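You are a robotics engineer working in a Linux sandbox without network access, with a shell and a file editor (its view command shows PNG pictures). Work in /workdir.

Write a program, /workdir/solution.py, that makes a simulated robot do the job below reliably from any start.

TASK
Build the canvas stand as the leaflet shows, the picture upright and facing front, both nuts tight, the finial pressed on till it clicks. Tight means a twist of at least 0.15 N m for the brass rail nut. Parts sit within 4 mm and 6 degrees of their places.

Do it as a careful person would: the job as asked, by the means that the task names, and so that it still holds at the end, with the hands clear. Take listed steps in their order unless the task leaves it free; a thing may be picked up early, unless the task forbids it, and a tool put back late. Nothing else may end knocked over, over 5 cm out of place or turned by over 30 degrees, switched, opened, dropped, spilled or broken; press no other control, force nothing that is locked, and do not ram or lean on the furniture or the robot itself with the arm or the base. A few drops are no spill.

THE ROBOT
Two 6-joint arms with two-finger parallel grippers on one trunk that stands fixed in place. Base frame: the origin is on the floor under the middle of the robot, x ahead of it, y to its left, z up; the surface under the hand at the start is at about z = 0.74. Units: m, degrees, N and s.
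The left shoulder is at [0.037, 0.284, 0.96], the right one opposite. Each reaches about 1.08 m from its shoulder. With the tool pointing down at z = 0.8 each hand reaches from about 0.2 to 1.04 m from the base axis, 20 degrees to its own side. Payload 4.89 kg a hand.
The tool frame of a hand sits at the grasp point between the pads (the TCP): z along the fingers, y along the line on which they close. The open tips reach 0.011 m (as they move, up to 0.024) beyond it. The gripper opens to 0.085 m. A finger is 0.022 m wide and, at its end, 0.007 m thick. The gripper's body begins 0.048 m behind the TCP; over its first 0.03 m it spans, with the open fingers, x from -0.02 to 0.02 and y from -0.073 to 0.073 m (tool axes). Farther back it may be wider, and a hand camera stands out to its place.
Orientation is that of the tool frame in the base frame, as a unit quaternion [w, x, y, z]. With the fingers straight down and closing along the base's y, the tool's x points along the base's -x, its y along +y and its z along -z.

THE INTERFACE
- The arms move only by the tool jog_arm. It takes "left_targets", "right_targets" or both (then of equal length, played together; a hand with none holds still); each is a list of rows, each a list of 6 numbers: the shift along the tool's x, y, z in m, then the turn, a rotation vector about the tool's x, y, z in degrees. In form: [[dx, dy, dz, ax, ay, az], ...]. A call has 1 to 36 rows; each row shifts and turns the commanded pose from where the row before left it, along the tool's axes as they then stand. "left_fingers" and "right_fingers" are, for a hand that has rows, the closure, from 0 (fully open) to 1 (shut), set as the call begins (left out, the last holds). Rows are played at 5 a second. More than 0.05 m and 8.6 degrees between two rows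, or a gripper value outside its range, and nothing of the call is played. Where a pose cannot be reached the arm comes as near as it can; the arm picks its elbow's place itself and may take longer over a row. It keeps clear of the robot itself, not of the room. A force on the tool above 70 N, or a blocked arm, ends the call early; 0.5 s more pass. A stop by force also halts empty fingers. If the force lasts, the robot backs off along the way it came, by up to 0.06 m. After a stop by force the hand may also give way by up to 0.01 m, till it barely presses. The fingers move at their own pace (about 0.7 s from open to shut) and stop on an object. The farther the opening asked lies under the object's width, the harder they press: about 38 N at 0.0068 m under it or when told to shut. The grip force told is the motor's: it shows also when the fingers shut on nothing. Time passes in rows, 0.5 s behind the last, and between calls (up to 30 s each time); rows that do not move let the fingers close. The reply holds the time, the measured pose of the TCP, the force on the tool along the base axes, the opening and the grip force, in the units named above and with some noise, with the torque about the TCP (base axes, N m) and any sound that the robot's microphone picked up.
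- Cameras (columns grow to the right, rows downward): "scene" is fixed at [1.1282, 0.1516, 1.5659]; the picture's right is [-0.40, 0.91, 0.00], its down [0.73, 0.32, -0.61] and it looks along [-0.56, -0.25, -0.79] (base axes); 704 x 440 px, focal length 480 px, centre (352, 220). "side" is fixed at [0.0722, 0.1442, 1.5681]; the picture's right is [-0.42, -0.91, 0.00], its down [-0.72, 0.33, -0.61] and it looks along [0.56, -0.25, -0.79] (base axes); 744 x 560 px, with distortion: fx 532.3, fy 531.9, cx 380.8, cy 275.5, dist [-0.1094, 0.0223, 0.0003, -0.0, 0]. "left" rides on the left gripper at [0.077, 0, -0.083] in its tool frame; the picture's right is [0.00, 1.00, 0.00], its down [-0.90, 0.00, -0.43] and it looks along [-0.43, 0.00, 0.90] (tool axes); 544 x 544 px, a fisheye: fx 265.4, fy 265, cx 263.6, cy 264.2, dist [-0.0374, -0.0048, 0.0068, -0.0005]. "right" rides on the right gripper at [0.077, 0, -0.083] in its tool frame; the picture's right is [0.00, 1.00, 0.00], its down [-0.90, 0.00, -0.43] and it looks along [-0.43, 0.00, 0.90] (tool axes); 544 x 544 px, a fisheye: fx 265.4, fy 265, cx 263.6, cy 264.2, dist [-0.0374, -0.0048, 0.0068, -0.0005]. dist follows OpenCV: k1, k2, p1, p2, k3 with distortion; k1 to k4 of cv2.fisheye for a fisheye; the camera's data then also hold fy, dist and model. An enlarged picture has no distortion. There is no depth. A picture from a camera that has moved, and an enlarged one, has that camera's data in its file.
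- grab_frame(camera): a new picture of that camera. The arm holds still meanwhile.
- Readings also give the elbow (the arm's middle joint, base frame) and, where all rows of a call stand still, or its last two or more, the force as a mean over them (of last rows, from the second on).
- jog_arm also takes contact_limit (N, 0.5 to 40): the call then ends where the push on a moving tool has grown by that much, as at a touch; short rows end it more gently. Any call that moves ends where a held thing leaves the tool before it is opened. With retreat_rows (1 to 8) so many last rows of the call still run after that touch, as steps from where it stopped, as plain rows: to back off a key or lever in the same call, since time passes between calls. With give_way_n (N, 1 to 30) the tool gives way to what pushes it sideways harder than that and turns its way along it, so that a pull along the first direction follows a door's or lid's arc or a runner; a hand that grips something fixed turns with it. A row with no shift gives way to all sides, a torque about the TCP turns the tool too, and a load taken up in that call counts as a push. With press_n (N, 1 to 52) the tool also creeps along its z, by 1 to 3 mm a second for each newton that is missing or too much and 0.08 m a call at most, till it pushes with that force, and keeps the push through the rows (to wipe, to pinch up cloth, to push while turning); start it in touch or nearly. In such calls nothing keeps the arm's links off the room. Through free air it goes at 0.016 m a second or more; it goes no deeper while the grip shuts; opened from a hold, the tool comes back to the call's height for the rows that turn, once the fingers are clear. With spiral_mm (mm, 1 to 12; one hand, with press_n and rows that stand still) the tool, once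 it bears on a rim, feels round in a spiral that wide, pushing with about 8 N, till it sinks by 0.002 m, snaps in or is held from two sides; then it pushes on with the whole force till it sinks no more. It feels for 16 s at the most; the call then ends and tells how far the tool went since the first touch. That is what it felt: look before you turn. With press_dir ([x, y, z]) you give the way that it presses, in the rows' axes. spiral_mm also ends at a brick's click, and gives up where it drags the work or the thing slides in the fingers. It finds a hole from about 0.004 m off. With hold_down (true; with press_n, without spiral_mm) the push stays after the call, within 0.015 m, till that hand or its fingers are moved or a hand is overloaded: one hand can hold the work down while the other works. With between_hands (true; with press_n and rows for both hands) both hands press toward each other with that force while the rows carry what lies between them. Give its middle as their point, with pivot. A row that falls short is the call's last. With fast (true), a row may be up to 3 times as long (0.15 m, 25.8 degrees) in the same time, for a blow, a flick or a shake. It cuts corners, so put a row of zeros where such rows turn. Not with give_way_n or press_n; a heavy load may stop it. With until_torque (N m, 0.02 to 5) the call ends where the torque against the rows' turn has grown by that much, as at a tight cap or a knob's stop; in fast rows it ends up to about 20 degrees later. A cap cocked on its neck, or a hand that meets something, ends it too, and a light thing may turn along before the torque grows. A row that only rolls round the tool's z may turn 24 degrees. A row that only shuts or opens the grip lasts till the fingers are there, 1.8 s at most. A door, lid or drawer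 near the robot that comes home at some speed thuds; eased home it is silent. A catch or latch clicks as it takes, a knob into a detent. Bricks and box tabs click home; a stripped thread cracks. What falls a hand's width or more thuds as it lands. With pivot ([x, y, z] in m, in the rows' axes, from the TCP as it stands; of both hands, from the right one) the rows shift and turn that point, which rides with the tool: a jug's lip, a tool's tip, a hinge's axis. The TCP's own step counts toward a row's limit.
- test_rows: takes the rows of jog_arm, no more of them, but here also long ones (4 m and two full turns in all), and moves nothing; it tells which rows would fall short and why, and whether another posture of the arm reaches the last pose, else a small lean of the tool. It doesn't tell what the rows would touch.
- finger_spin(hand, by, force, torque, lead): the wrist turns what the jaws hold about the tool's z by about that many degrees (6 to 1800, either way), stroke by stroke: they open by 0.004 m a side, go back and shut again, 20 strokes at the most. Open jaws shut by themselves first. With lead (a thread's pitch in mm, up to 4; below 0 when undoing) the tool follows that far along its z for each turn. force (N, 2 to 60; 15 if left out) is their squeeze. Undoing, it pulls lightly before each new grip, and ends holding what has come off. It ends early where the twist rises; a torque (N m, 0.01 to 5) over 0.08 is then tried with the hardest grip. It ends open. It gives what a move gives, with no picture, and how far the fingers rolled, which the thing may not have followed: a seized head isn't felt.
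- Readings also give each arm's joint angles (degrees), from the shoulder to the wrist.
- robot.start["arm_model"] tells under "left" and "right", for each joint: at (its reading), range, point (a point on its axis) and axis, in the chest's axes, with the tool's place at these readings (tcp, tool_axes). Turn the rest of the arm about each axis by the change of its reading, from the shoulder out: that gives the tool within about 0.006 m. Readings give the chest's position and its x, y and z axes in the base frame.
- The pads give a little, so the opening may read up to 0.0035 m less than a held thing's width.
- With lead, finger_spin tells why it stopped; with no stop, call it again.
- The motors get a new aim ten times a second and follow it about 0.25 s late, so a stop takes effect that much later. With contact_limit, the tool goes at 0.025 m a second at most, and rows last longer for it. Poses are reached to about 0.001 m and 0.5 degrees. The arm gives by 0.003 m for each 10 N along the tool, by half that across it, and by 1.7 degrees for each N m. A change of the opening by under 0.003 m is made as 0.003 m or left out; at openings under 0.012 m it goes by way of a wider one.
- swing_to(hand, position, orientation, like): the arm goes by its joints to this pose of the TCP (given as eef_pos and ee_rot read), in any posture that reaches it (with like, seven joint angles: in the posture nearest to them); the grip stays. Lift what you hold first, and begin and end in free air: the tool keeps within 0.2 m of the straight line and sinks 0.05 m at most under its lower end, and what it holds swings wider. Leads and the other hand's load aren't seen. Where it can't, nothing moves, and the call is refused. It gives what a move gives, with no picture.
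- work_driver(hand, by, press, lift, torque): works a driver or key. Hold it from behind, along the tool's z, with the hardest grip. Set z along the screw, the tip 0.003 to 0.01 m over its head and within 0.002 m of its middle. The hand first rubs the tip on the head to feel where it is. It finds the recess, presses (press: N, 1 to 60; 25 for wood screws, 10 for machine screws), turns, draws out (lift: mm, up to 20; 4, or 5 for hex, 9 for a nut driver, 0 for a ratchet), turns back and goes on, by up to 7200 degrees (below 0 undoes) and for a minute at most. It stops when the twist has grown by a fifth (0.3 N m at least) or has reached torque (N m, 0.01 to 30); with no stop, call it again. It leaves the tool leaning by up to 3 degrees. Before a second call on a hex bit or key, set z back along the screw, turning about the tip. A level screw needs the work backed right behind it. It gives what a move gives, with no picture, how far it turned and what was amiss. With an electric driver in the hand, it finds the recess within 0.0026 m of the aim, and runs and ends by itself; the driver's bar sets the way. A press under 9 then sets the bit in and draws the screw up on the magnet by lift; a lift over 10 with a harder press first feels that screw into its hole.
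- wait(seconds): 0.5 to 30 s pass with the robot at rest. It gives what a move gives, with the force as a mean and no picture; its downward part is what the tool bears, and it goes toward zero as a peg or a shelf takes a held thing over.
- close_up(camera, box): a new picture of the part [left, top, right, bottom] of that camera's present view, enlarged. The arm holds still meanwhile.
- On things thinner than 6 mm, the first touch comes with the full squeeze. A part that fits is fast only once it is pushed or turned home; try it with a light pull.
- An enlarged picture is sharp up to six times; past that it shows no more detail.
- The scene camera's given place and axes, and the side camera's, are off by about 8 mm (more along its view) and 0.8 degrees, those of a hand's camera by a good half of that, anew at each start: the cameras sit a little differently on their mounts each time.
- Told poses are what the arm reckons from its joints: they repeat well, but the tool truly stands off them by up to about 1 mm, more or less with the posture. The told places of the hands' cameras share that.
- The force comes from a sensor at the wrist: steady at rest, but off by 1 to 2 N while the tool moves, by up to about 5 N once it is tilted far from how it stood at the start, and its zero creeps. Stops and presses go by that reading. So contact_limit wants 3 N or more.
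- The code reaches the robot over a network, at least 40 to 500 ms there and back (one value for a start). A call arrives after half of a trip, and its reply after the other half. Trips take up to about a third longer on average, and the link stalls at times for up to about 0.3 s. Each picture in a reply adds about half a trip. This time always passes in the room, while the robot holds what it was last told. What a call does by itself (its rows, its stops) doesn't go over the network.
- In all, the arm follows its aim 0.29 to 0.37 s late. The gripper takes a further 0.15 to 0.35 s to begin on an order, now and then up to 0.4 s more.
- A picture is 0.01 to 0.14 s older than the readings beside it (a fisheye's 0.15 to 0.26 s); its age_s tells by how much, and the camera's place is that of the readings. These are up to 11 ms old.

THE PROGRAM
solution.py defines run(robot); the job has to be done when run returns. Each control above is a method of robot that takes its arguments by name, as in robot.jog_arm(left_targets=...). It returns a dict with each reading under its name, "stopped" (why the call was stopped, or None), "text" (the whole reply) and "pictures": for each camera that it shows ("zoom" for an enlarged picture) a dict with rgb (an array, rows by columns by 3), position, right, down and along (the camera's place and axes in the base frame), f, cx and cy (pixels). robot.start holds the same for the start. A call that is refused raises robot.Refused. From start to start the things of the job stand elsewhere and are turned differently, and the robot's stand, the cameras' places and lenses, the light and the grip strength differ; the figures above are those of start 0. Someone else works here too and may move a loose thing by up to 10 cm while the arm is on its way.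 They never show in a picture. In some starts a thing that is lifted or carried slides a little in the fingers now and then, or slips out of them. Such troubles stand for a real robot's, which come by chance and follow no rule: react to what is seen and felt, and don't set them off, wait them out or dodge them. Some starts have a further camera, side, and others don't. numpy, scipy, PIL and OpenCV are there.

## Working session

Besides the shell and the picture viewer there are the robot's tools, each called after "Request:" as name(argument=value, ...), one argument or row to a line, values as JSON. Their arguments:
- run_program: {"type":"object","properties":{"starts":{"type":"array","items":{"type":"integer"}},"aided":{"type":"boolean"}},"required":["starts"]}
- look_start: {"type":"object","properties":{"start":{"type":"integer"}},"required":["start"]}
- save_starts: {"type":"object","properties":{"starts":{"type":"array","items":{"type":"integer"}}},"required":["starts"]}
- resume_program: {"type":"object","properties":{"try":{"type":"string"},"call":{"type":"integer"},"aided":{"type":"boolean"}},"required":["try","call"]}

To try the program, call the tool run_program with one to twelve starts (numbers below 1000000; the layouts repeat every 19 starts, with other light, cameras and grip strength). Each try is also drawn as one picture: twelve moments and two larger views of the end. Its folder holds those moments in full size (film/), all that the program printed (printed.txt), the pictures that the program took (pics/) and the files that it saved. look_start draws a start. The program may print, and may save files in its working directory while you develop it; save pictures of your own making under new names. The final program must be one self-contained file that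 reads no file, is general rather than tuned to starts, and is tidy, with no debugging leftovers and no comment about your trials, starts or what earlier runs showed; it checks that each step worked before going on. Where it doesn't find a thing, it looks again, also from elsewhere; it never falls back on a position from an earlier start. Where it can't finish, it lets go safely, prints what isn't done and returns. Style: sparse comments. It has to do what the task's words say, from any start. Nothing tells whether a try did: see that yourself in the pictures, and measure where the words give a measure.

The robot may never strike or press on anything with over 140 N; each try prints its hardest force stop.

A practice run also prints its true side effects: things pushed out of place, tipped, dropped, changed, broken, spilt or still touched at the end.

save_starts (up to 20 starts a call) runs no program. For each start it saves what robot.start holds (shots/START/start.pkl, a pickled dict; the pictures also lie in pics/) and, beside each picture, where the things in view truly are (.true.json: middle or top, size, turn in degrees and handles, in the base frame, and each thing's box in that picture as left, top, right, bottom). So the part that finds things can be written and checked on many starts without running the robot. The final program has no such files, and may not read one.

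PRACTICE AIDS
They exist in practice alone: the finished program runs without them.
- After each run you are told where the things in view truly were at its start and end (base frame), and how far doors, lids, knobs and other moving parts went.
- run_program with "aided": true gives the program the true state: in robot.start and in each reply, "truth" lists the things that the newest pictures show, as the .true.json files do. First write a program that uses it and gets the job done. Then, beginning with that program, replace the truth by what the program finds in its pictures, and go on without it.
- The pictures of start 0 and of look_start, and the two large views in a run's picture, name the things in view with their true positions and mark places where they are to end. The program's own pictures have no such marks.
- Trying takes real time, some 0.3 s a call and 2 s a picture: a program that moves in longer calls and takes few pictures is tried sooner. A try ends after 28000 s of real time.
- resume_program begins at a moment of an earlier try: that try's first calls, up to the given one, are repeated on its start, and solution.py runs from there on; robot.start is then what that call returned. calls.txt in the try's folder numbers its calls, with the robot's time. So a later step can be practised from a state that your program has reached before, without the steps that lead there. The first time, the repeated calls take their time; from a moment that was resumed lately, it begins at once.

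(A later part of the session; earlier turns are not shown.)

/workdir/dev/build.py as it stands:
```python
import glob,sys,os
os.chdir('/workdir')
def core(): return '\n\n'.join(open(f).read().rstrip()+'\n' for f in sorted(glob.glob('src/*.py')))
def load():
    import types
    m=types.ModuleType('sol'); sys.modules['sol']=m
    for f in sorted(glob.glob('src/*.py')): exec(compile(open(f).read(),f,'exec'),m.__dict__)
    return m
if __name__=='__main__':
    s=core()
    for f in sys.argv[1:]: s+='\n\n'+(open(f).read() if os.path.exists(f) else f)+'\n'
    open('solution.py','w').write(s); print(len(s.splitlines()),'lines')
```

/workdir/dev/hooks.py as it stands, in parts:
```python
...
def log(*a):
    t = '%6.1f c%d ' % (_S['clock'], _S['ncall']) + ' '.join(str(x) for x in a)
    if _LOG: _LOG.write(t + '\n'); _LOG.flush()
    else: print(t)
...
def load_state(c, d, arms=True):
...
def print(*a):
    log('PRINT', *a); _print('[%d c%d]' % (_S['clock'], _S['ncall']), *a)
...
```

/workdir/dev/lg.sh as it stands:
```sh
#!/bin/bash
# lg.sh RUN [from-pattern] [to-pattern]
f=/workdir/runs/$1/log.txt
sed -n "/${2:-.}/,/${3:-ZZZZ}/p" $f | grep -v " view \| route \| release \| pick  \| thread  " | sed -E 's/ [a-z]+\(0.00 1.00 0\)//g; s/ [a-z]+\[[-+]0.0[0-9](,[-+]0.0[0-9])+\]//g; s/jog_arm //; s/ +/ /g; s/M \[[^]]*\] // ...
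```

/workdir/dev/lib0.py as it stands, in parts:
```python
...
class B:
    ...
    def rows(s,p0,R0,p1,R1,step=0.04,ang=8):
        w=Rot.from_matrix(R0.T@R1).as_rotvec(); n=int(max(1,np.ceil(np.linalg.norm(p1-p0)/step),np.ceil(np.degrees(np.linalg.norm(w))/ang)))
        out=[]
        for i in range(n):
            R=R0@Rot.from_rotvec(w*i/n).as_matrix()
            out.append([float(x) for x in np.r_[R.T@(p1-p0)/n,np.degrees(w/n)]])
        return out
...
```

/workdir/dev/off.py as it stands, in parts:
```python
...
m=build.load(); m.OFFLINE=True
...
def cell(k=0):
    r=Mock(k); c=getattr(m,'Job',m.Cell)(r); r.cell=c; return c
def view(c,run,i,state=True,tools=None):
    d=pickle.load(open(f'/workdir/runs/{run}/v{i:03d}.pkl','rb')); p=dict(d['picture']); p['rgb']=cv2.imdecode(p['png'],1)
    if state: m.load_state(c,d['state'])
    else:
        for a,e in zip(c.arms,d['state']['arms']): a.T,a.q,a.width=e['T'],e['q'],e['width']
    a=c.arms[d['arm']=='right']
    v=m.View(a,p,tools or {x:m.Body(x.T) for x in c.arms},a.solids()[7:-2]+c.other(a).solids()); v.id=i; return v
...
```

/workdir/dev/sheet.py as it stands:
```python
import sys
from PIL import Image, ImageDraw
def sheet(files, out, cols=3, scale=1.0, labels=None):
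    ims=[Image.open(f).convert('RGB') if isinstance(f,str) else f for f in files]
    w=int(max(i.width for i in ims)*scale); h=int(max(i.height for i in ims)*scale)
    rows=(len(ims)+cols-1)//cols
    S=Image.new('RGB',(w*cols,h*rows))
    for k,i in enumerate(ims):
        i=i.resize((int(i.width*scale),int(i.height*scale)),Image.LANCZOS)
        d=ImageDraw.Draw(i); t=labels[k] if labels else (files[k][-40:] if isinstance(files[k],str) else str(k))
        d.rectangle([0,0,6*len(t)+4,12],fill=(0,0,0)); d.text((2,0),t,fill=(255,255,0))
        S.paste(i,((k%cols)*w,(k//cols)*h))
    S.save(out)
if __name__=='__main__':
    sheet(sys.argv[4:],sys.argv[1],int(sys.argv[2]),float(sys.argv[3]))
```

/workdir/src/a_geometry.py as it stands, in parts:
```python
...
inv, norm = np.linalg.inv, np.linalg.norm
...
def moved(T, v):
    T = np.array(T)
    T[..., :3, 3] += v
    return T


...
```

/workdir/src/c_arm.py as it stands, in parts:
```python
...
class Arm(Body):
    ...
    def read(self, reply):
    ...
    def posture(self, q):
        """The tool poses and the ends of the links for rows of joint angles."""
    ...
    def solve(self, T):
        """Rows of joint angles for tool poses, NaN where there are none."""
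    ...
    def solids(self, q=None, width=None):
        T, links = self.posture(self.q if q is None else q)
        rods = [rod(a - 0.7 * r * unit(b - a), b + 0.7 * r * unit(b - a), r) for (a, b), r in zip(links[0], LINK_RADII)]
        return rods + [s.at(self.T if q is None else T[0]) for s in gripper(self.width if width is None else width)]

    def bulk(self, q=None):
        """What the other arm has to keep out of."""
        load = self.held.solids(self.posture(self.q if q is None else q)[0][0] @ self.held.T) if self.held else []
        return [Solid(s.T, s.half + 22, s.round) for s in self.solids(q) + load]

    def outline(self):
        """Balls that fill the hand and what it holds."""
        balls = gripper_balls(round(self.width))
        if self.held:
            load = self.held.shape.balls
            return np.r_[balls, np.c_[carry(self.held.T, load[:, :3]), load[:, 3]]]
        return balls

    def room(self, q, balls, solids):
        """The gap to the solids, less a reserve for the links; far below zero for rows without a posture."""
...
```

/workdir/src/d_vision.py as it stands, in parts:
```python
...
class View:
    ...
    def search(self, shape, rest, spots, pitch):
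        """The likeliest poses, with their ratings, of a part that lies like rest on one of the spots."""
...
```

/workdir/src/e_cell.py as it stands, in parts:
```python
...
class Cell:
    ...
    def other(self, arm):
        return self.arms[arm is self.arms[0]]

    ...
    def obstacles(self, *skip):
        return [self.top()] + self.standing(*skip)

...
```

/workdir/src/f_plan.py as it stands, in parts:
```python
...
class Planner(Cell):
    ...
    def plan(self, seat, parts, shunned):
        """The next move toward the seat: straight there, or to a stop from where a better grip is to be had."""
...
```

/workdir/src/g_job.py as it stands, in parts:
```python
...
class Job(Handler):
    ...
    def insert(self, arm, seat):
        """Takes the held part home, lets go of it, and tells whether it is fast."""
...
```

View /tmp/o.png

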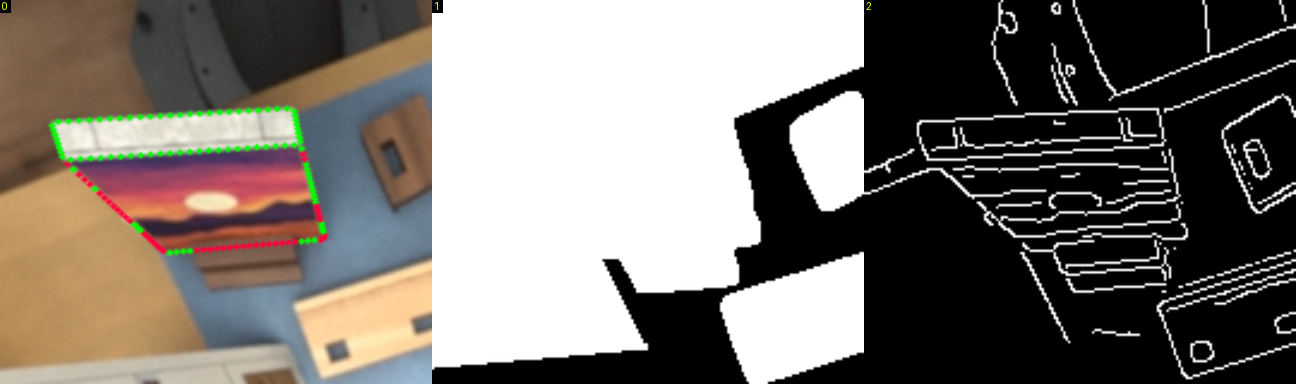

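```bash
cd /workdir; W=220 dev/lg.sh 021_start101 | awk '$2>="c211" && $2<="c222" && length($2)==4' | grep -v " fit \|^ *[0-9.]* c[0-9]* [a-z]*\[" | sed 's/hardest.*//' | head -14; cat > /tmp/t2.py <<'E'
import sys; sys.path.insert(0,'/workdir/dev')
from off import *
m.log=lambda *a:None
run='021_start96'
c=cell(0); view(c,run,109); a=c.arms[0]; part=a.held
import pickle
c2=cell(0); m.load_state(c2,pickle.load(open(f'/workdir/runs/{run}/state_6.pkl','rb')))
seat=c2.seats[6]; mv=c2.plan(seat,[t for t in c2.things if t.shape is seat.shape and not t.seat],[])
goal=a.solve(m.moved(mv.stop,55*m.Z)@m.inv(part.T))[0]
print(mv.stop[:3,3],a.q,goal)
balls=a.outline(); solids=c.obstacles(a.held)+c.other(a).bulk()
print('slack',a.room(np.array([a.q,goal]),balls,solids))
T=a.posture(goal)[0][0]
for up in (0,20,50,90,130,190,250): print(up,a.room(a.solve(m.moved(T,up*m.Z)),balls,solids),[ (t.shape.name,a.room(a.solve(m.moved(T,up*m.Z)),balls,t.solids())[0].round()) for t in c.things if t is not part and a.room(a.solve(m.moved(T,up*m.Z)),balls,t.solids())[0]<20])
E
python3 /tmp/t2.py
```

```text
 461.1 c212 refit 68 views [77, 78] peg(0.77 0.66 50) by [-0.5 -0.6 0.4 -4.3 0.2 -0.2]
 461.1 c212 find_on_seat peg True seat->part [ 0.13 -1.3 -0.42 -3.89 -0.35 0.04] holds True
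 461.1 c212 == MARK 4 call 212
 461.1 c212 plan ledge right cost 0.8 w 6 at [ 0. -37.8 41.1] z [ 0. -0. -1.] cam [-0.1 -1. 0. ] skew 0 stop False
 463.4 c213 r 1 d [0 0 0] {'right_fingers': 0.83} -> [634.5 14.9 947.3] F [-0.5 -1.1 2. ] w 14.4/0 
 463.4 c213 !! travel Trouble no free way for the left arm
 463.4 c213 !! grasp Trouble no free way for the left arm
 463.4 c213 PRINT Setback: no free way for the left arm
 463.4 c213 unload
 463.4 c213 vantage right [ 30. 43. 34. 72. 97. -60.]
 471.7 c214 r 7 d [ 0.1 20.9 -170.9] -> [ 658.4 46.9 1114.5] F [-0.9 -1. -0.8] w 14.4/0 
 471.7 c214 travel right
 471.7 c215 refit 70 views [79] foot(0.75 0.75 280) by [-1.5 0.2 -1. 0. -0. 0.2]
 471.7 c215 find_stand
[ 465.4 -210.5  740.2] [ 28.   38.4  87.2 125.3  89.6  88.1] [ 47.   44.7  75.5 120.2  90.  112.1]
slack [30.  25.1]
0 [25.1] []
20 [24.3] []
50 [12.6] [('rail', np.float64(13.0))]
90 [23.5] []
130 [23.7] []
190 [24.4] []
250 [24.8] []
```

```bash
cd /workdir; cat > dev/rng.sh <<'E'
#!/bin/bash
# rng.sh RUN c0 c1 : compact log between calls
W=${W:-200} /workdir/dev/lg.sh $1 | awk -v a=$2 -v b=$3 '{n=substr($2,2)+0} n>=a && n<=b' | grep -v " fit \|^ *[0-9.]* c[0-9]* [a-z]*\[\| vantage\| travel [lr]\| sight$\| grasp$" | sed -E 's/^ *[0-9.]+ //'
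E
chmod +x dev/rng.sh; for x in "99 189 196" "100 175 178" "100 191 194" "100 381 384" "96 331 333"; do set -- $x; echo "== $1"; W=330 dev/rng.sh 021_start$1 $2 $3 | grep -v "locate\|refit"; done | cut -c1-300
```

```text
== 99
c189 l 23 d [ 479.2 507.1 -536.4] -> [ 527.4 584.3 1247.1] F [-0.3 0.4 -0.3] w 23.6/0 
c190 r 21 d [ -89.6 -184.5 -208. ] -> [ 349.9 -146.4 1029.4] F [-0.3 0.3 0.4] w 0.0/30 heard: thud row 8 the held thing left the tool; the commanded pose is now the measured one
c191 wait r 1 d [0 0 0] {'seconds': 0.5} -> [ 349.9 -146.3 1029.3] F [-0.3 0.2 0.1] w 0.0/29 
c191 !! travel Slipped the part left the fingers
c191 !! approach Slipped the part left the fingers
c191 PRINT Setback: the part left the fingers
c191 unload
c192 r 1 d [0 0 0] {'right_fingers': 0.83} -> [ 349.9 -146.3 1029.3] F [-0.6 0.1 0.1] w 14.8/0 
c193 r 5 d [ -0. -0. -60.] -> [ 350.7 -148. 1089.5] F [ 0. 0.2 -0.8] w 14.8/0 
c194 r 12 d [-215.7 78. 59.8] -> [313.9 17. 971.3] F [-1.2 -1.9 -0.5] w 14.8/0 
== 100
c175 l 29 d [153. -39.7 54.2] -> [720.5 -98. 865.6] F [0.7 0. 1. ] w 8.5/0 heard: thud row 5 the held thing left the tool; the commanded pose is now the measured one
c176 wait r 1 d [0 0 0] {'seconds': 0.5} -> [ 530. -586.1 1243.1] F [ 0.1 -0.2 0.8] w 23.6/0 
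c176 !! travel Slipped the part left the fingers
c176 !! approach Slipped the part left the fingers
c176 PRINT Setback: the part left the fingers
c176 unload
c177 l 1 d [0 0 0] {'left_fingers': 0.73} -> [720.5 -97.9 865.7] F [0.4 0. 1.1] w 22.3/0 
c178 l 5 d [ 0. -0. -60.] -> [ 717.7 -111.3 923.4] F [-0.1 0.2 0. ] w 22.3/0 
== 100
c191 l 5 d [-96.4 3.4 -89.2] -> [741.9 -68. 820.9] F [ 0.9 -0.4 0.9] w 14.4/22 
c193 l 9 d [-30. -1.3 33.3] {'lim': 5} -> [741.8 -69.2 789.4] F [ 0.7 -0.2 1.3] w 7.6/0 row 7 the held thing left the tool; the commanded pose is now the measured one
c193 !! set_down Slipped the part left the fingers
c193 PRINT Setback: the part left the fingers
c193 unload
c194 l 1 d [0 0 0] {'left_fingers': 0.73} -> [741.9 -69.1 789.1] F [ 1.2 -0.3 0.8] w 22.3/0 
== 100
c381 l 1 d [0 0 0] {'left_fingers': 0.82} -> [513. -8.7 769.9] F [ 1. -0.1 1.3] w 22.0/29 
c382 l 5 d [ 27.9 -0.1 -47.4] -> [512.8 -8.4 824.3] F [0.3 0.1 0.9] w 15.1/0 row 5 the held thing left the tool; the commanded pose is now the measured one
c383 wait r 1 d [0 0 0] {'seconds': 0.5} -> [336.2 -86.4 835.9] F [ 0.1 -0.6 0.3] w 30.1/0 
c383 PRINT Setback: the part left the fingers
c383 unload
c384 l 1 d [0 0 0] {'left_fingers': 0.64} -> [513. -8.5 824.5] F [0. 0.1 0.8] w 30.1/0 
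== 96
c331 l 5 d [ -0. 0.1 -55. ] -> [598.6 -20.3 822.4] F [ 0.5 0.1 -0.6] w 18.5/0 row 5 the held thing left the tool; the commanded pose is now the measured one
c332 wait r 1 d [0 0 0] {'seconds': 0.5} -> [ 529.4 -585. 1244.7] F [-0.3 -0.6 0.1] w 36.1/0 
c332 PRINT Setback: the part left the fingers
c332 unload
c333 l 1 d [0 0 0] {'left_fingers': 0.59} -> [598.7 -20.3 822.7] F [ 0.5 0. -0.5] w 34.3/0 
```

```bash
cd /workdir; W=230 dev/rng.sh 021_start100 555 592 | grep -v "locate" | cut -c1-215
```

```text
c555 r 3 d [-3.7 -0.5 4.4] -> [ 562.3 -265.2 1075.4] F [-4.9 -1.6 8. ] w 23.6/22 
c556 r 11 d [-2.1 -0.1 10.6] {'lim': 6} -> [ 562.5 -264.9 1075. ] F [-1.4 -0.4 0.5] w 23.6/22 row 4 TOUCH
c557 r 1 d [ 1.4 0. -6.9] -> [ 562.7 -266.4 1080.8] F [-1.9 0.4 -3.3] w 23.6/21 
c558 r 4 d [-1.5 1.7 6.1] {'lim': 9} -> [ 562.7 -264.2 1076.5] F [-2. -1.3 1.5] w 23.6/21 
c560 refit 206 views [204, 205] finial(0.62 0.27 28) by [-1. 0.1 0.1 -0. -1.2 -0. ]
c560 measure (True, True) seat->part [ 2.18 -0.12 18.17 0.07 2.67 0.01] slid [-12.1 -0.3 16.7 -0.1 13.5 -0. ] foot [ 556. -177.2 1.2]
c561 r 4 d [-4. 0.6 6. ] -> [ 565.5 -262.1 1075. ] F [-4.3 -2.9 12.7] w 23.6/21 
c562 r 14 d [-3.1 0. 12.9] {'lim': 6} -> [ 566.3 -260.3 1062.4] F [-1.5 -3. 13.7] w 23.2/20 
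c563 r 11 d [-5.1 0. 21.1] {'lim': 22} -> [ 566.5 -257.8 1054.3] F [-3.4 -1. 3. ] w 23.2/18 row 10 TOUCH
c564 r 10 d [-4.3 -0.2 18.3] {'lim': 32} -> [ 566.5 -258. 1054.2] F [-2.8 -0.6 1.3] w 23.2/21 row 10 TOUCH
c565 r 1 d [0 0 0] {'right_fingers': 0.62} -> [ 566.5 -258.3 1053.8] F [ 0. -0.9 1.3] w 32.0/0 
c566 r 7 d [ -0. 0. -70.] -> [ 582. -271.6 1120. ] F [-0.3 -0.5 -0.7] w 32.0/0 
c567 r 1 d [0 0 0] {'right_fingers': 1.0} -> [ 582. -271.6 1120. ] F [-0.1 -0.4 -0.6] w 0.0/29 
c568 r 8 d [27. -0.9 15. ] {'lim': 8} -> [ 553.7 -269.9 1108.8] F [ 0.2 -0.8 0.3] w 0.0/29 
c569 r 23 d [-0.3 0.1 45. ] {'lim': 40} -> [ 554.3 -267.4 1097.3] F [-0.4 -1.4 3.8] w 0.0/27 row 17 TOUCH
c570 r 4 d [ 0.8 -0.2 -41.7] -> [ 552.6 -275.8 1137.4] F [-0.3 -0.5 0.1] w 0.0/29 
c571 r 1 d [0 0 0] {'right_fingers': 0.62} -> [ 551.9 -275.1 1137.4] F [ 0. -0.8 -0.2] w 32.0/0 
c571 click False
c573 refit 208 views [206, 207] finial(0.89 0.79 78) by [ 0.5 1.1 7.5 0.8 -21.4 -0.4]
c573 find_on_seat finial True seat->part [ -0.27 0.15 6.47 -0.12 -21.24 0.19] holds False
c573 regrip finial right cost 0.6 w 24 at [ 0. 0. 27.1] z [-0.4 0.2 -0.9] cam [-0.9 -0. 0.4] skew 0 stop False
c574 r 1 d [0 0 0] {'right_fingers': 0.62} -> [ 551.8 -275.2 1137.4] F [ 0. -0.7 -0.3] w 32.0/0 
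c575 r 5 d [-36.4 1.4 -6.7] -> [ 589.3 -275.7 1139.4] F [-0.4 -0.5 -1.1] w 32.0/0 
c576 refit 210 views [208] finial(0.83 0.11 38) by [ 0.4 -0.2 0.4 -0.4 -0.7 0. ]
c577 r 10 d [ 0.2 -0.1 41.2] {'lim': 8} -> [ 573.7 -267.6 1102.5] F [ 0.2 -0.6 -0.6] w 32.0/0 
c578 refit 211 views [209] finial(0.78 0.07 35) by [-0.1 -0.1 0.3 -0.5 0.5 -0. ]
c579 r 7 d [ 0.2 -0.7 27.8] {'lim': 5} -> [ 564. -263. 1076.] F [ 0.2 -0.7 -0.7] w 32.0/0 
c580 r 1 d [0 0 0] {'right_fingers': 0.79} -> [ 563.9 -263.1 1076.2] F [ 0.1 -0.9 -0.6] w 23.6/21 
c581 r 12 d [-8.8 -0.5 22.2] {'lim': 22} -> [ 564.5 -258.7 1059.2] F [-1.3 -3.2 12. ] w 23.2/20 
c582 r 6 d [-4.4 -0.2 11. ] {'lim': 32} -> [ 565. -257.3 1054.3] F [-1.1 -5.8 29.7] w 23.2/19 
c583 r 1 d [0 0 0] {'right_fingers': 0.62} -> [ 564.9 -257.2 1054.8] F [-0.5 -0.6 -0.7] w 32.0/0 
c584 r 7 d [ 0. -0. -70.] -> [ 589.1 -269.7 1106.6] F [-0.5 -0.5 -1.2] w 32.0/0 
c585 r 1 d [0 0 0] {'right_fingers': 1.0} -> [ 589.1 -269.7 1106.6] F [-0.4 -0.4 -1.3] w 0.0/28 
c586 r 10 d [34.6 0.8 8. ] {'lim': 8} -> [ 554. -267.6 1105.6] F [ 0.1 -0.7 0.4] w 0.0/28 
c587 r 23 d [-0.1 0.2 45. ] {'lim': 40} -> [ 554.6 -266. 1096.8] F [-0.2 -1.3 3. ] w 0.0/27 row 15 TOUCH
c588 r 4 d [ 1. -0.2 -39.5] -> [ 552.9 -273.6 1134.8] F [-0.2 -0.5 -0.2] w 0.0/28 
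c589 r 1 d [0 0 0] {'right_fingers': 0.62} -> [ 552.9 -273.5 1134.7] F [-0.4 -0.7 -0.2] w 32.0/0 
c589 click False
c591 refit 212 views [210, 211] finial(0.88 0.80 76) by [ 9. 1.9 19.7 1.1 5.9 -0.4]
c591 find_on_seat finial True seat->part [ -0.06 0.14 5.76 -0.18 -15.26 0.12] holds False
c591 regrip finial right cost 0.7 w 24 at [ 0. 0. 27.1] z [-0.3 0.2 -0.9] cam [-1. -0. 0.3] skew 0 stop False
c592 r 1 d [0 0 0] {'right_fingers': 0.62} -> [ 552.7 -273.6 1135. ] F [-0.4 -0.9 0. ] w 32.0/0 
```

```bash
cd /workdir; W=230 dev/rng.sh 021_start100 537 554 | grep -v "locate" | cut -c1-190; ls runs/021_start100/ | grep "f20[0-7]" | tr '\n' ' '; python3 - <<'E'
import sys; sys.path.insert(0,'dev')
from sheet import sheet; from PIL import Image; import glob
fs=sorted(glob.glob('runs/021_start100/f*_20[0-5].jpg'))[-6:]
sheet(fs,'/tmp/o.png',3,0.5)
E
```

```text
c538 refit 196 views [194, 195] finial(0.76 0.20 28) by [ 0.3 0.1 -0.3 0. -1.1 0. ]
c538 measure (True, True) seat->part [-0.91 -2.35 31.91 0.21 0.43 -0.4 ] slid [-0.2 -0.1 0.2 -0. 0.8 -0. ] foot [ 556.1 -177.5 -1.1]
c539 r 4 d [ 0.6 -2.4 9.9] {'lim': 9} -> [ 553.9 -266.8 1092.8] F [ 0.3 -1. 0.1] w 23.9/22 
c541 refit 198 views [196, 197] finial(0.79 0.25 30) by [ 0.2 -0. -0.2 0. -0. 0. ]
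c541 measure (True, True) seat->part [-0.07 -0.06 21.97 0.27 1.46 0.37] slid [-1.2 -0.1 0.9 -0. 1.9 -0. ] foot [ 555.4 -178. -0.2]
c541 approach
c542 r 4 d [-0.7 -0.2 8. ] {'lim': 9} -> [ 553.9 -265.8 1085.1] F [-0.1 -0.5 0.3] w 23.9/22 
c544 refit 200 views [198, 199] finial(0.73 0.23 27) by [ 0.7 0. -0.7 0. -1.7 -0. ]
c544 measure (True, True) seat->part [ 1.8 0.32 16.26 -0.33 3.42 -0.36] slid [-3.5 -0.2 3. -0.1 5.2 0. ] foot [ 555.2 -178. -0.4]
c545 r 4 d [-3.5 0.5 4.2] -> [ 557.2 -264.5 1080.5] F [-0.2 -1. 1.3] w 23.9/22 
c546 r 9 d [-0.7 0. 8. ] {'lim': 6} -> [ 558.1 -264.4 1079.7] F [-0.2 -0.4 0.1] w 23.6/22 row 6 TOUCH
c547 r 1 d [ 0.6 -0. -7. ] -> [ 557.4 -265.8 1087. ] F [-0.1 -0.7 -0.7] w 23.6/22 
c548 r 3 d [-0.2 0.2 4.7] {'lim': 9} -> [ 557. -265. 1082.7] F [-0.2 -0.9 0. ] w 23.6/22 
c550 refit 202 views [200, 201] finial(0.66 0.20 27) by [ 1. -0. -1.6 -0. -1. 0. ]
c550 measure (True, True) seat->part [ 1.95 0.33 19.19 -0.1 5.1 -0.05] slid [-7.2 -0.1 8.3 -0.1 10.7 0. ] foot [ 555.6 -177.8 -0. ]
c551 r 1 d [ 0.7 0. -7. ] -> [ 557.7 -265.9 1089.6] F [-0.1 -0.6 -0.6] w 23.6/21 
c552 r 6 d [-4.6 -0.8 11.8] {'lim': 9} -> [ 560.4 -264.7 1077.8] F [-1.8 -0.6 1.6] w 23.6/22 
c554 refit 204 views [202, 203] finial(0.61 0.25 27) by [-0.5 0. 0.5 -0. -0.7 -0. ]
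c554 measure (True, True) seat->part [ 2.67 0.21 16.89 0.12 0.55 -0.02] slid [-9. -0.1 10.7 -0.1 11. 0. ] foot [ 555.8 -177.4 -0.1]
f201_198.jpg f201_199.jpg f203_200.jpg f203_201.jpg f205_202.jpg f205_203.jpg f207_204.jpg f207_205.jpg 
```

View /tmp/o.png

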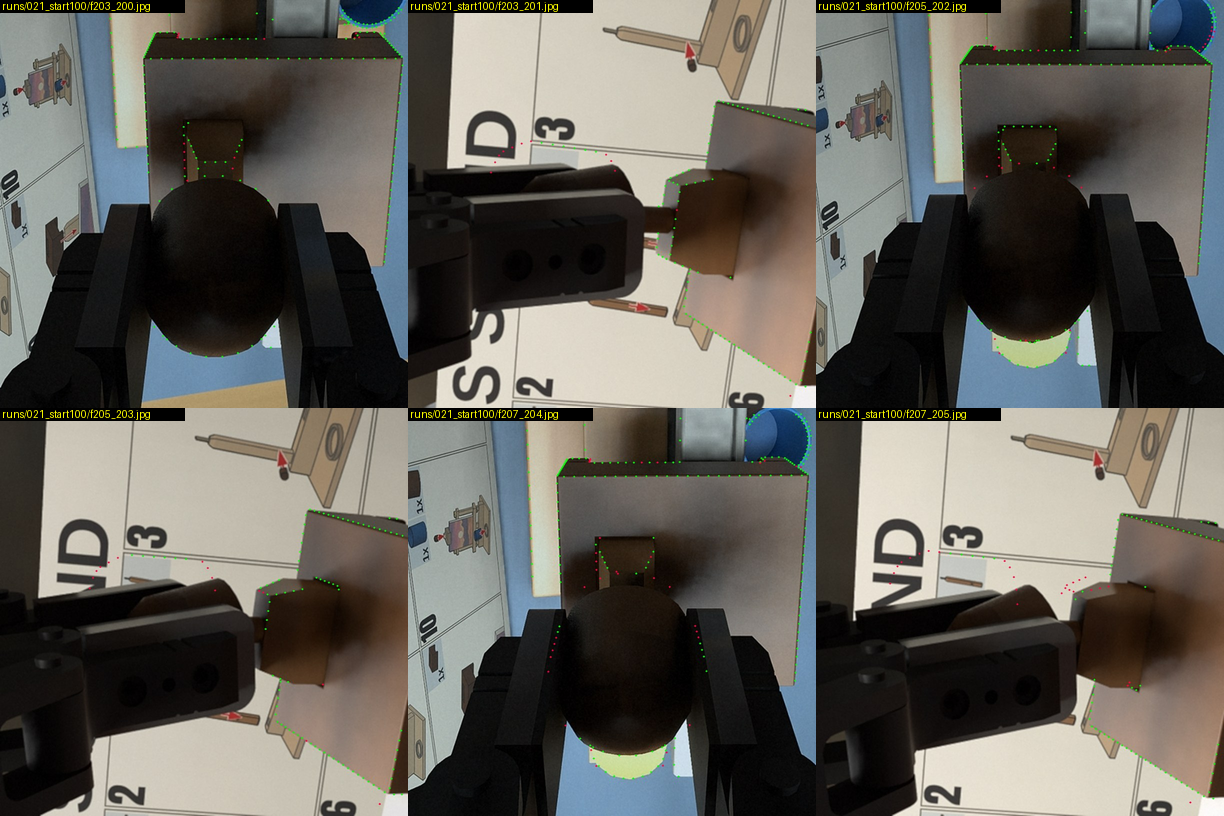

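```bash
cd /workdir; cat > dev/slid.py <<'E'
import re,sys,numpy as np
for run in sys.argv[1:]:
    cur=None; rows=[]
    def flush():
        if rows:
            R=np.array(rows); mx=np.abs(R[:,[0,2,4]]).max(0)
            if mx.max()>1.8: print('  ',cur,'n=%d'%len(R),'first',R[0,[0,2,4]],'last',R[-1,[0,2,4]])
    print(run)
    for l in open(f'/workdir/runs/{run}/log.txt'):
        m=re.search(r'(c\d+) (plan|regrip) (\w+) (\w+)',l)
        if m: flush(); rows=[]; cur=m.group(1)+' '+m.group(3)
        m=re.search(r'slid \[([^]]*)\]',l)
        if m: rows.append([float(x) for x in m.group(1).split()])
    flush()
E
python3 dev/slid.py 021_start{95,96,97,99,100,101}; W=230 dev/rng.sh 021_start99 342 346 | cut -c1-200;  python3 - <<'E'
import sys; sys.path.insert(0,'dev')
from sheet import sheet; from PIL import Image; import glob,re
L=open('runs/021_start99/log.txt').read()
v=re.findall(r'c345 fit (\d+) views \[(\d+)',L)+re.findall(r'c360 fit (\d+) views \[(\d+)',L); print(v)
sheet(['runs/021_start99/f%03d_%03d.jpg'%(int(a),int(b)) for a,b in v],'/tmp/o.png',2,0.6)
E
```

```text
021_start95
   c121 peg n=4 first [-2.   2.7  0.6] last [-1.8  1.9  1.3]
   c164 peg n=4 first [-2.2  1.8 -0.7] last [-1.   0.9 -0.5]
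   c373 mast n=6 first [ 0.2 -0.8  0. ] last [ 0.  -2.6 -0.3]
   c507 finial n=3 first [-1.1  0.7  1.7] last [-1.5  1.1  2.3]
021_start96
   c94 upright n=5 first [-2.1 -1.8  0.7] last [-2.6 -0.3  0.7]
   c143 peg n=4 first [-2.8  1.7 -0.4] last [-0.5  1.3 -0.6]
   c185 peg n=4 first [-2.2  1.4  0.9] last [ 0.   0.3 -0.5]
021_start97
   c400 canvas n=4 first [-1.5  2.7  0.1] last [-0.5  1.1 -0.4]
   c505 finial n=3 first [-1.5  0.   2.2] last [-1.6  0.3  1.8]
021_start99
   c267 nut n=3 first [-0.3 -2.2 -0.1] last [-0.5 -2.2  0.5]
   c433 canvas n=4 first [-1.4  3.4 -0.2] last [-1.9  4.1 -0.1]
021_start100
   c121 peg n=4 first [-0.9  2.2  0.2] last [-1.1  2.  -0.4]
   c524 finial n=6 first [-0.2  0.2  0.8] last [-12.1  16.7  13.5]
021_start101
   c140 peg n=4 first [-0.9  2.5 -1.9] last [-0.4  1.6 -1. ]
   c183 peg n=4 first [-2.9  2.3  0.1] last [-1.7  1.4 -0.2]
   c372 mast n=6 first [-2.9  0.6  0.3] last [-0.9 -0.1 -0.8]
c342 finger_spin r 1 d [0 0 0] {'hand': 'right', 'by': 900, 'force': 15, 'torque': 0.25, 'lead': 1} -> [ 443.3 -226.6 986. ] F [0.4 0.5 0.2] w 38.3/0 fingers rolled: 395.0 strokes: 5 stopped: the twis
c343 r 1 d [0 0 0] {'right_fingers': 0.59} -> [ 443.3 -226.6 986. ] F [0.5 0.5 0.3] w 34.4/0 
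c344 r 7 d [ 0. -0. -70.] -> [ 441.9 -238.4 1055. ] F [ 0.3 1.2 -0.2] w 34.4/0 
c344 screw True
c345 refit 129 views [128] nut(0.84 0.38 51) by [-0.3 -1.1 -1.9 -0.5 0.4 0. ]
c345 find_on_seat nut True seat->part [-4.98 1.32 -0.49 -1.08 -0.91 0.02] holds False
c345 regrip nut right cost 1.5 w 26 at [ 0. 0. 28.] z [ 0. 0.2 -1. ] cam [ 0.8 -0.6 -0.1] skew 0 stop False
c346 r 1 d [0 0 0] {'right_fingers': 0.59} -> [ 441.4 -237.8 1054.9] F [ 0.2 1.2 -0.3] w 34.4/0 
[('130', '128'), ('134', '131')]
```

View /tmp/o.png

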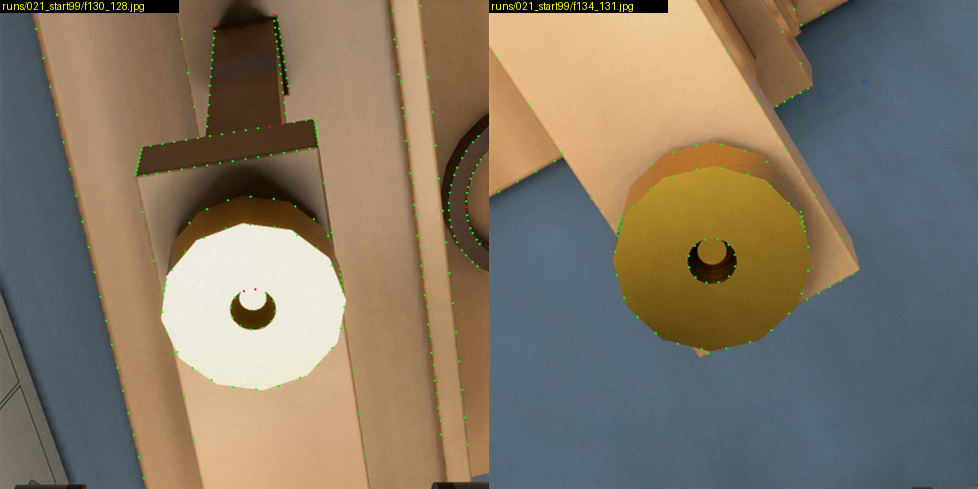

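```bash
cd /workdir; W=400 dev/lg.sh 021_start99 | awk '{n=substr($2,2)+0} n>=317 && n<=345' | grep -v "vantage\|travel" | cut -c1-330 | sed -E 's/^ *[0-9.]+ //; s/\{.hand.*\} //' | tail -32
```

```text
c328 r 4 d [-0.4 1.9 10.6] {'lim': 7} -> [ 443.1 -228. 1008. ] F [ 0.2 0.6 -0.2] w 26.5/39 
c330 refit 121 views [122, 123] nut(0.82 0.46 50) by [-0.1 -0. 0.1 0. 0.4 -0. ]
c330 fit 122 views [122, 123] nut(0.82 0.46 49) foot(0.87 0.96 62) upright(0.77 1.00 30) peg(0.00 0.00 0) peg(0.00 0.00 0) ledge(0.79 0.50 34) rail(0.89 0.84 89)
c330 nut[+0.31,-0.02,-0.37,-0.00,+0.47,-0.01] foot[+0.09,-0.01,+0.14,+0.14,-0.07,+0.11] upright[+0.03,+0.04,-0.27,+0.05,+0.19,-0.00] ledge[+0.00,+1.06,-0.69,-0.20,+1.57,-0.56] rail[+0.06,+0.52,-0.59,+0.13,+0.19,+0.18] tool[+0.27,+0.63,-0.11,-0.04,-0.01,+0.05]
c330 measure (True, True) seat->part [ 0.04 -0.19 23.15 0.17 -0.33 0.12] slid [-0.1 -0. 0.6 -0. 0.8 0. ] foot [ 531.9 -165.1 0.1]
c330 approach
c331 r 4 d [-0.1 -0.3 8.2] {'lim': 7} -> [ 443.5 -227.3 999.6] F [0. 1.1 0.3] w 26.5/39 
c333 refit 123 views [124, 125] nut(0.82 0.43 50) by [-0.4 0. 0.5 0. -0.1 -0. ]
c333 fit 124 views [124, 125] nut(0.80 0.43 49) foot(0.90 0.99 70) upright(0.72 1.00 21) peg(0.00 0.00 0) peg(0.00 0.00 0) ledge(0.76 0.50 34) rail(0.91 0.90 86)
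c333 nut[-0.24,+0.04,+0.26,+0.02,-0.11,-0.01] foot[+0.10,+0.18,+0.31,+0.15,-0.02,+0.11] upright[+0.03,+0.02,-0.08,+0.05,+0.26,-0.08] ledge[+0.00,+1.10,-0.65,+0.02,+1.35,-0.57] rail[+0.25,+0.62,-0.37,+0.17,+0.13,+0.09] tool[+0.36,+0.68,-0.07,-0.04,-0.02,+0.04]
c333 measure (True, True) seat->part [-0.09 -0.23 14.41 -0.11 0.14 0.17] slid [ 0.1 -0.1 0.3 -0. 0.9 0. ] foot [ 532. -164.9 0.3]
c334 r 1 d [-0. -0.2 1.4] -> [ 443.6 -227. 998.6] F [ 0.1 0.8 -0.3] w 26.5/39 
c335 r 9 d [-0.1 -0. 8.2] {'lim': 4} -> [ 443.9 -225.8 991.3] F [0.4 0.2 0.5] w 26.5/39 row 9 TOUCH
c336 finger_spin r 1 d [0 0 0] -> [ 445.8 -225.9 989.5] F [-0.2 0.5 0.5] w 39.2/0 fingers rolled: 900.0 strokes: 7
c337 refit 125 views [126] nut(0.87 0.97 54) by [-0.1 2.2 -1.7 -0.3 -0.1 0. ]
c337 fit 126 views [126] nut(0.87 0.97 54) foot(0.86 0.94 61) upright(0.62 1.00 13) peg(0.00 0.00 0) peg(0.00 0.00 0) ledge(0.66 0.35 21) rail(0.88 0.77 57)
c337 nut[-0.22,+1.14,+3.61,+0.00,-0.06,+0.00] foot[-0.15,-0.11,+0.86,+0.42,-0.03,+0.03] upright[+0.01,-0.01,-0.00,-0.16,+0.27,-0.04] ledge[-0.00,+0.63,-0.49,-0.19,+0.63,+0.03] rail[+0.48,+1.06,+1.64,+0.87,+0.73,+0.30]
c338 r 1 d [0 0 0] {'right_fingers': 0.59} -> [ 446. -225.8 989.6] F [0.4 0.5 0.1] w 34.0/0 
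c339 r 3 d [ 1.9 -2.3 -0.2] {'lim': 6} -> [ 443.3 -227.4 989.6] F [ 0.5 1.1 -0.1] w 34.0/0 
c340 finger_spin r 1 d [0 0 0] -> [ 443.1 -227.2 986.7] F [ 0.6 0.5 -0.1] w 38.0/0 fingers rolled: 900.0 strokes: 7
c341 refit 127 views [127] nut(0.85 0.97 53) by [ 0.1 0.7 -2.5 0.1 -0. 0. ]
c341 fit 128 views [127] nut(0.85 0.97 53) foot(0.85 0.97 47) upright(0.56 1.00 10) peg(0.00 0.00 0) peg(0.00 0.00 0) ledge(0.50 0.01 14) rail(0.87 0.70 52)
c341 nut[+0.09,+0.62,+1.37,+0.13,+0.01,+0.00] foot[+0.04,-0.13,+0.41,+0.37,-0.04,+0.04] upright[+0.01,+0.00,+0.00,-0.24,+0.27,-0.02] ledge[+0.00,+0.69,-0.18,-0.27,+0.00,-0.23] rail[+0.02,+1.35,+0.38,-0.13,+0.60,+0.03]
c342 finger_spin r 1 d [0 0 0] -> [ 443.3 -226.6 986. ] F [0.4 0.5 0.2] w 38.3/0 fingers rolled: 395.0 strokes: 5 stopped: the twist at the wrist rose to the torque asked for
c343 r 1 d [0 0 0] {'right_fingers': 0.59} -> [ 443.3 -226.6 986. ] F [0.5 0.5 0.3] w 34.4/0 
c344 r 7 d [ 0. -0. -70.] -> [ 441.9 -238.4 1055. ] F [ 0.3 1.2 -0.2] w 34.4/0 
c344 screw True
c345 refit 129 views [128] nut(0.84 0.38 51) by [-0.3 -1.1 -1.9 -0.5 0.4 0. ]
c345 fit 130 views [128] nut(0.82 0.38 50) foot(0.85 0.95 50) upright(0.67 1.00 24) peg(0.00 0.00 0) peg(0.00 0.00 0) ledge(0.86 0.61 55) rail(0.84 0.69 52)
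c345 nut[-1.02,-0.10,-0.42,-0.66,+0.20,-0.00] foot[-0.59,+0.02,+0.40,+0.20,-0.01,-0.33] upright[+0.10,+0.04,+0.00,+0.18,+1.38,-0.06] ledge[+0.00,-0.82,-0.42,-4.42,+0.79,-0.29] rail[-0.59,+1.10,-0.73,-0.49,-0.07,-0.12]
c345 find_on_seat nut True seat->part [-4.98 1.32 -0.49 -1.08 -0.91 0.02] holds False
c345 regrip nut right cost 1.5 w 26 at [ 0. 0. 28.] z [ 0. 0.2 -1. ] cam [ 0.8 -0.6 -0.1] skew 0 stop False
```

```bash
cd /workdir; cat > dev/footpath.py <<'E'
import sys,pickle,numpy as np,glob,re
for run in sys.argv[1:]:
    out=[]
    for k in range(14):
        try: d=pickle.load(open(f'/workdir/runs/{run}/state_{k}.pkl','rb'))
        except: break
        T=d['things'][0]['T']; p=np.r_[T[:2,3],np.degrees(np.arctan2(T[1,0],T[0,0]))%360]
        if k and np.abs(p-last).max()>1.8: out.append('%d:%s'%(k,(p-last).round(1)))
        last=p
    print(run,' '.join(out))
E
python3 dev/footpath.py 021_start{95,96,97,99,100,101}; grep -h "finger_spin" runs/021_start95/log.txt | sed -E 's/\{.hand.*\} //' | cut -c1-250
```

```text
021_start95 1:[-0.1  2.   0. ] 7:[-0.5 -2.5  0.5] 8:[ 3.6 -4.8 -5. ]
021_start96 3:[ 0.8 -2.5 -0.7]
021_start97 2:[0.7 2.1 0.1] 3:[ 0.5 -5.  -1.3] 7:[ 0.1 -1.9  0.1]
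021_start99 3:[-0.2 -3.  -0.4]
021_start100 3:[ 0.  -2.1 -0.5]
021_start101 8:[ 1.9  1.2 -0.1]
 683.6 c300    finger_spin r 1 d [0 0 0] -> [ 678.2 -251.9  988.5] F [ 0.  -0.4  0. ] M [0.05, -0.01, 0.0] w 40.9/0 fingers rolled: 900.0 strokes: 7
 750.7 c302    finger_spin r 1 d [0 0 0] -> [ 680.  -252.6  987.3] F [-0.6 -0.4  0.4] M [0.04, -0.11, -0.03] w 40.3/0 fingers rolled: 900.0 strokes: 7
 794.7 c306    finger_spin r 1 d [0 0 0] -> [ 679.5 -250.3  986. ] F [-0.1 -0.3  0.2] M [0.03, -0.03, -0.01] w 40.3/0 fingers rolled: 409.0 strokes: 5 stopped: the twist at the wrist rose to the torque asked for
 950.9 c346    finger_spin r 1 d [0 0 0] -> [ 516.4 -258.4  988.5] F [-0.4 -0.3  0.6] M [0.02, -0.09, -0.02] w 40.3/0 fingers rolled: 900.0 strokes: 7
1020.3 c350    finger_spin r 1 d [0 0 0] -> [ 509.4 -259.4  988.2] F [-0.1 -0.6  0.1] M [0.08, -0.04, 0.01] w 38.3/0 fingers rolled: 900.0 strokes: 7
1063.2 c354    finger_spin r 1 d [0 0 0] -> [ 511.1 -258.6  987.2] F [-0.1 -1.2  0. ] M [0.16, -0.04, 0.0] w 38.3/0 fingers rolled: 404.0 strokes: 5 stopped: the twist at the wrist rose to the torque asked for
```

```bash
cd /workdir; W=400 dev/lg.sh 021_start95 | awk '{n=substr($2,2)+0} n>=343 && n<=357' | grep -v "vantage\|travel" | cut -c1-300 | sed -E 's/^ *[0-9.]+ //; s/\{.hand.*\} //; s/ peg\(0.00 0.00 0\)//g'
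```

```text
c343 refit 123 views [124, 125] nut(0.82 0.46 50) by [-0.1 0. 0.1 0. 0.1 0. ]
c343 fit 124 views [124, 125] nut(0.82 0.46 50) foot(0.89 0.94 80) upright(0.69 1.00 25) ledge(0.82 0.59 37) rail(0.89 0.89 85)
c343 nut[-0.17,+0.01,+0.26,+0.04,+0.09,+0.00] foot[+0.38,+0.04,-0.21,+0.16,+0.06,+0.06] upright[+0.04,+0.08,+0.02,+0.09,+0.10,+0.01] ledge[-0.00,+1.33,-0.83,+0.75,+1.79,-0.59] rail[+0.27,+0.84,+0.02,-0.12,+0.30,-0.09] tool[-0.15,-0.24,-0.83,+0.01,-0.05,+0.04]
c343 measure (True, True) seat->part [ 0.02 -0.34 14.93 0.03 -0.11 0.04] slid [-0.1 -0.1 0.5 -0.1 1. -0. ] foot [ 593.3 -186.1 -0.2]
c344 r 1 d [-0.1 -0.4 1.9] -> [ 514.8 -259.2 997.3] F [-0.7 -0.4 -0.4] w 26.4/33 
c345 r 8 d [-0.1 -0. 7.8] {'lim': 4} -> [ 514.6 -258.3 990.7] F [-0.8 -1.1 3.2] w 26.4/33 
c346 finger_spin r 1 d [0 0 0] -> [ 516.4 -258.4 988.5] F [-0.4 -0.3 0.6] w 40.3/0 fingers rolled: 900.0 strokes: 7
c347 refit 125 views [126] nut(0.85 0.96 53) by [-0.2 2. -2.3 -1.2 0.3 -0. ]
c347 fit 126 views [126] nut(0.85 0.96 52) foot(0.86 0.90 95) upright(0.58 1.00 19) ledge(0.79 0.69 30) rail(0.86 0.77 55)
c347 nut[-0.50,+1.08,+4.32,-0.93,+0.24,-0.00] foot[-0.44,-0.08,-0.53,+0.42,+0.12,-0.09] upright[+0.15,-0.01,+0.00,+0.56,+2.06,-0.17] ledge[+0.21,+1.07,-0.99,+1.04,+1.05,-0.22] rail[-0.09,+1.92,+0.36,-0.18,+0.64,+0.15]
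c348 r 1 d [0 0 0] {'right_fingers': 0.59} -> [ 516. -258.4 988.4] F [-0.3 0.2 0.6] w 34.3/0 
c349 r 7 d [10.1 -0.5 -0.1] {'lim': 6} -> [ 505.7 -257.4 989.4] F [ 0.1 -0.7 0.2] w 34.3/0 
c350 finger_spin r 1 d [0 0 0] -> [ 509.4 -259.4 988.2] F [-0.1 -0.6 0.1] w 38.3/0 fingers rolled: 900.0 strokes: 7
c351 refit 127 views [127] nut(0.87 0.97 55) by [-2.7 4.1 -0.7 -0.9 -1.5 -0. ]
c351 fit 128 views [127] nut(0.86 0.97 54) foot(0.23 0.19 28) upright(0.59 1.00 16) ledge(0.31 0.05 18) rail(0.86 0.71 54)
c351 nut[-2.34,+0.44,+1.82,-0.15,-1.02,-0.00] foot[+0.25,-2.87,-0.02,+0.83,+0.41,-0.25] upright[+0.03,-0.16,-0.00,+0.73,+0.73,-0.22] ledge[-0.34,-0.39,+0.27,+0.01,+1.78,+0.66] rail[+0.21,+6.52,+1.15,-1.28,+1.66,-3.66]
c352 r 1 d [0 0 0] {'right_fingers': 0.59} -> [ 509.4 -259.3 988.4] F [ 0. -0.4 0.1] w 34.3/0 
c353 r 4 d [-3.1 0.3 1.1] {'lim': 6} -> [ 512.5 -260. 987.2] F [-0.2 0.1 0.4] w 34.3/0 
c354 finger_spin r 1 d [0 0 0] -> [ 511.1 -258.6 987.2] F [-0.1 -1.2 0. ] w 38.3/0 fingers rolled: 404.0 strokes: 5 stopped: the twist at the wrist rose to the torque asked for
c355 r 1 d [0 0 0] {'right_fingers': 0.59} -> [ 511.1 -258.6 987.2] F [-0.3 -0.8 0.2] w 34.3/0 
c356 r 7 d [ -0. -0. -70.] -> [ 510.1 -271. 1056.6] F [-0.4 -0.1 -0.2] w 34.3/0 
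c356 screw True
c357 refit 129 views [128] nut(0.80 0.37 49) by [ 1.2 0.1 -2.9 -0.5 1.2 -0. ]
c357 fit 130 views [128] nut(0.82 0.38 51) foot(0.49 0.38 27) upright(0.70 1.00 21) ledge(0.38 0.22 24) rail(0.87 0.71 54)
c357 nut[-1.21,+2.14,+1.76,-1.24,-0.08,-0.00] foot[+2.76,-4.89,-1.32,+0.41,+0.06,-4.13] upright[+0.03,-0.10,+0.00,+0.25,+0.54,-0.17] ledge[-0.34,-2.19,+0.05,+1.29,+1.26,+2.50] rail[+0.03,+2.43,+0.41,-0.96,-0.22,+0.38]
c357 find_on_seat nut True seat->part [-0.55 0.4 1.78 -0.76 0.1 -0.05] holds True
c357 == MARK 8 call 357
c357 plan mast right cost 3.4 w 22 at [ 0. 22.3 221. ] z [-0. -0.3 -1. ] cam [ 0. 1. -0.3] skew 0 stop [778.9 -11.2 745.8]
```

```bash
cd /workdir; cat runs/0{14,15,16,17,18,19,20,21}_*/log.txt | grep -o "stopped.*" | sed -E 's/[0-9.]+/N/g; s/(left|right)/S/g' | cut -c1-200 | sort | uniq -c | sort -rn | head; cat runs/02[01]_*/log.txt | grep jog_arm | sed -E 's/.* w [0-9.]+\/[0-9]+ //; s/[0-9.]+/N/g; s/(left|right)/S/g; s/stopped.*//; s/hardest press.*//' | sort | uniq -c | sort -rn | cut -c1-220 | head
```

```text
    127 stopped in row N (S hand): TOUCH
     14 stopped: the twist at the wrist rose to the torque asked for
      5 stopped in row N (S hand): the held thing S the tool; the commanded pose is now the measured one
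      3 stopped in row N (S hand): the arm was blocked (forearm on something outside); the commanded pose is now the measured one
      1 stopped: the twist at the wrist rose to the torque asked for [   N    N   N  N -N   -N]
   2402 
      3 the S forearm leant on something, up to N N 
      2 heard: thud 
      2 heard: snap 
      2 heard: snap
```

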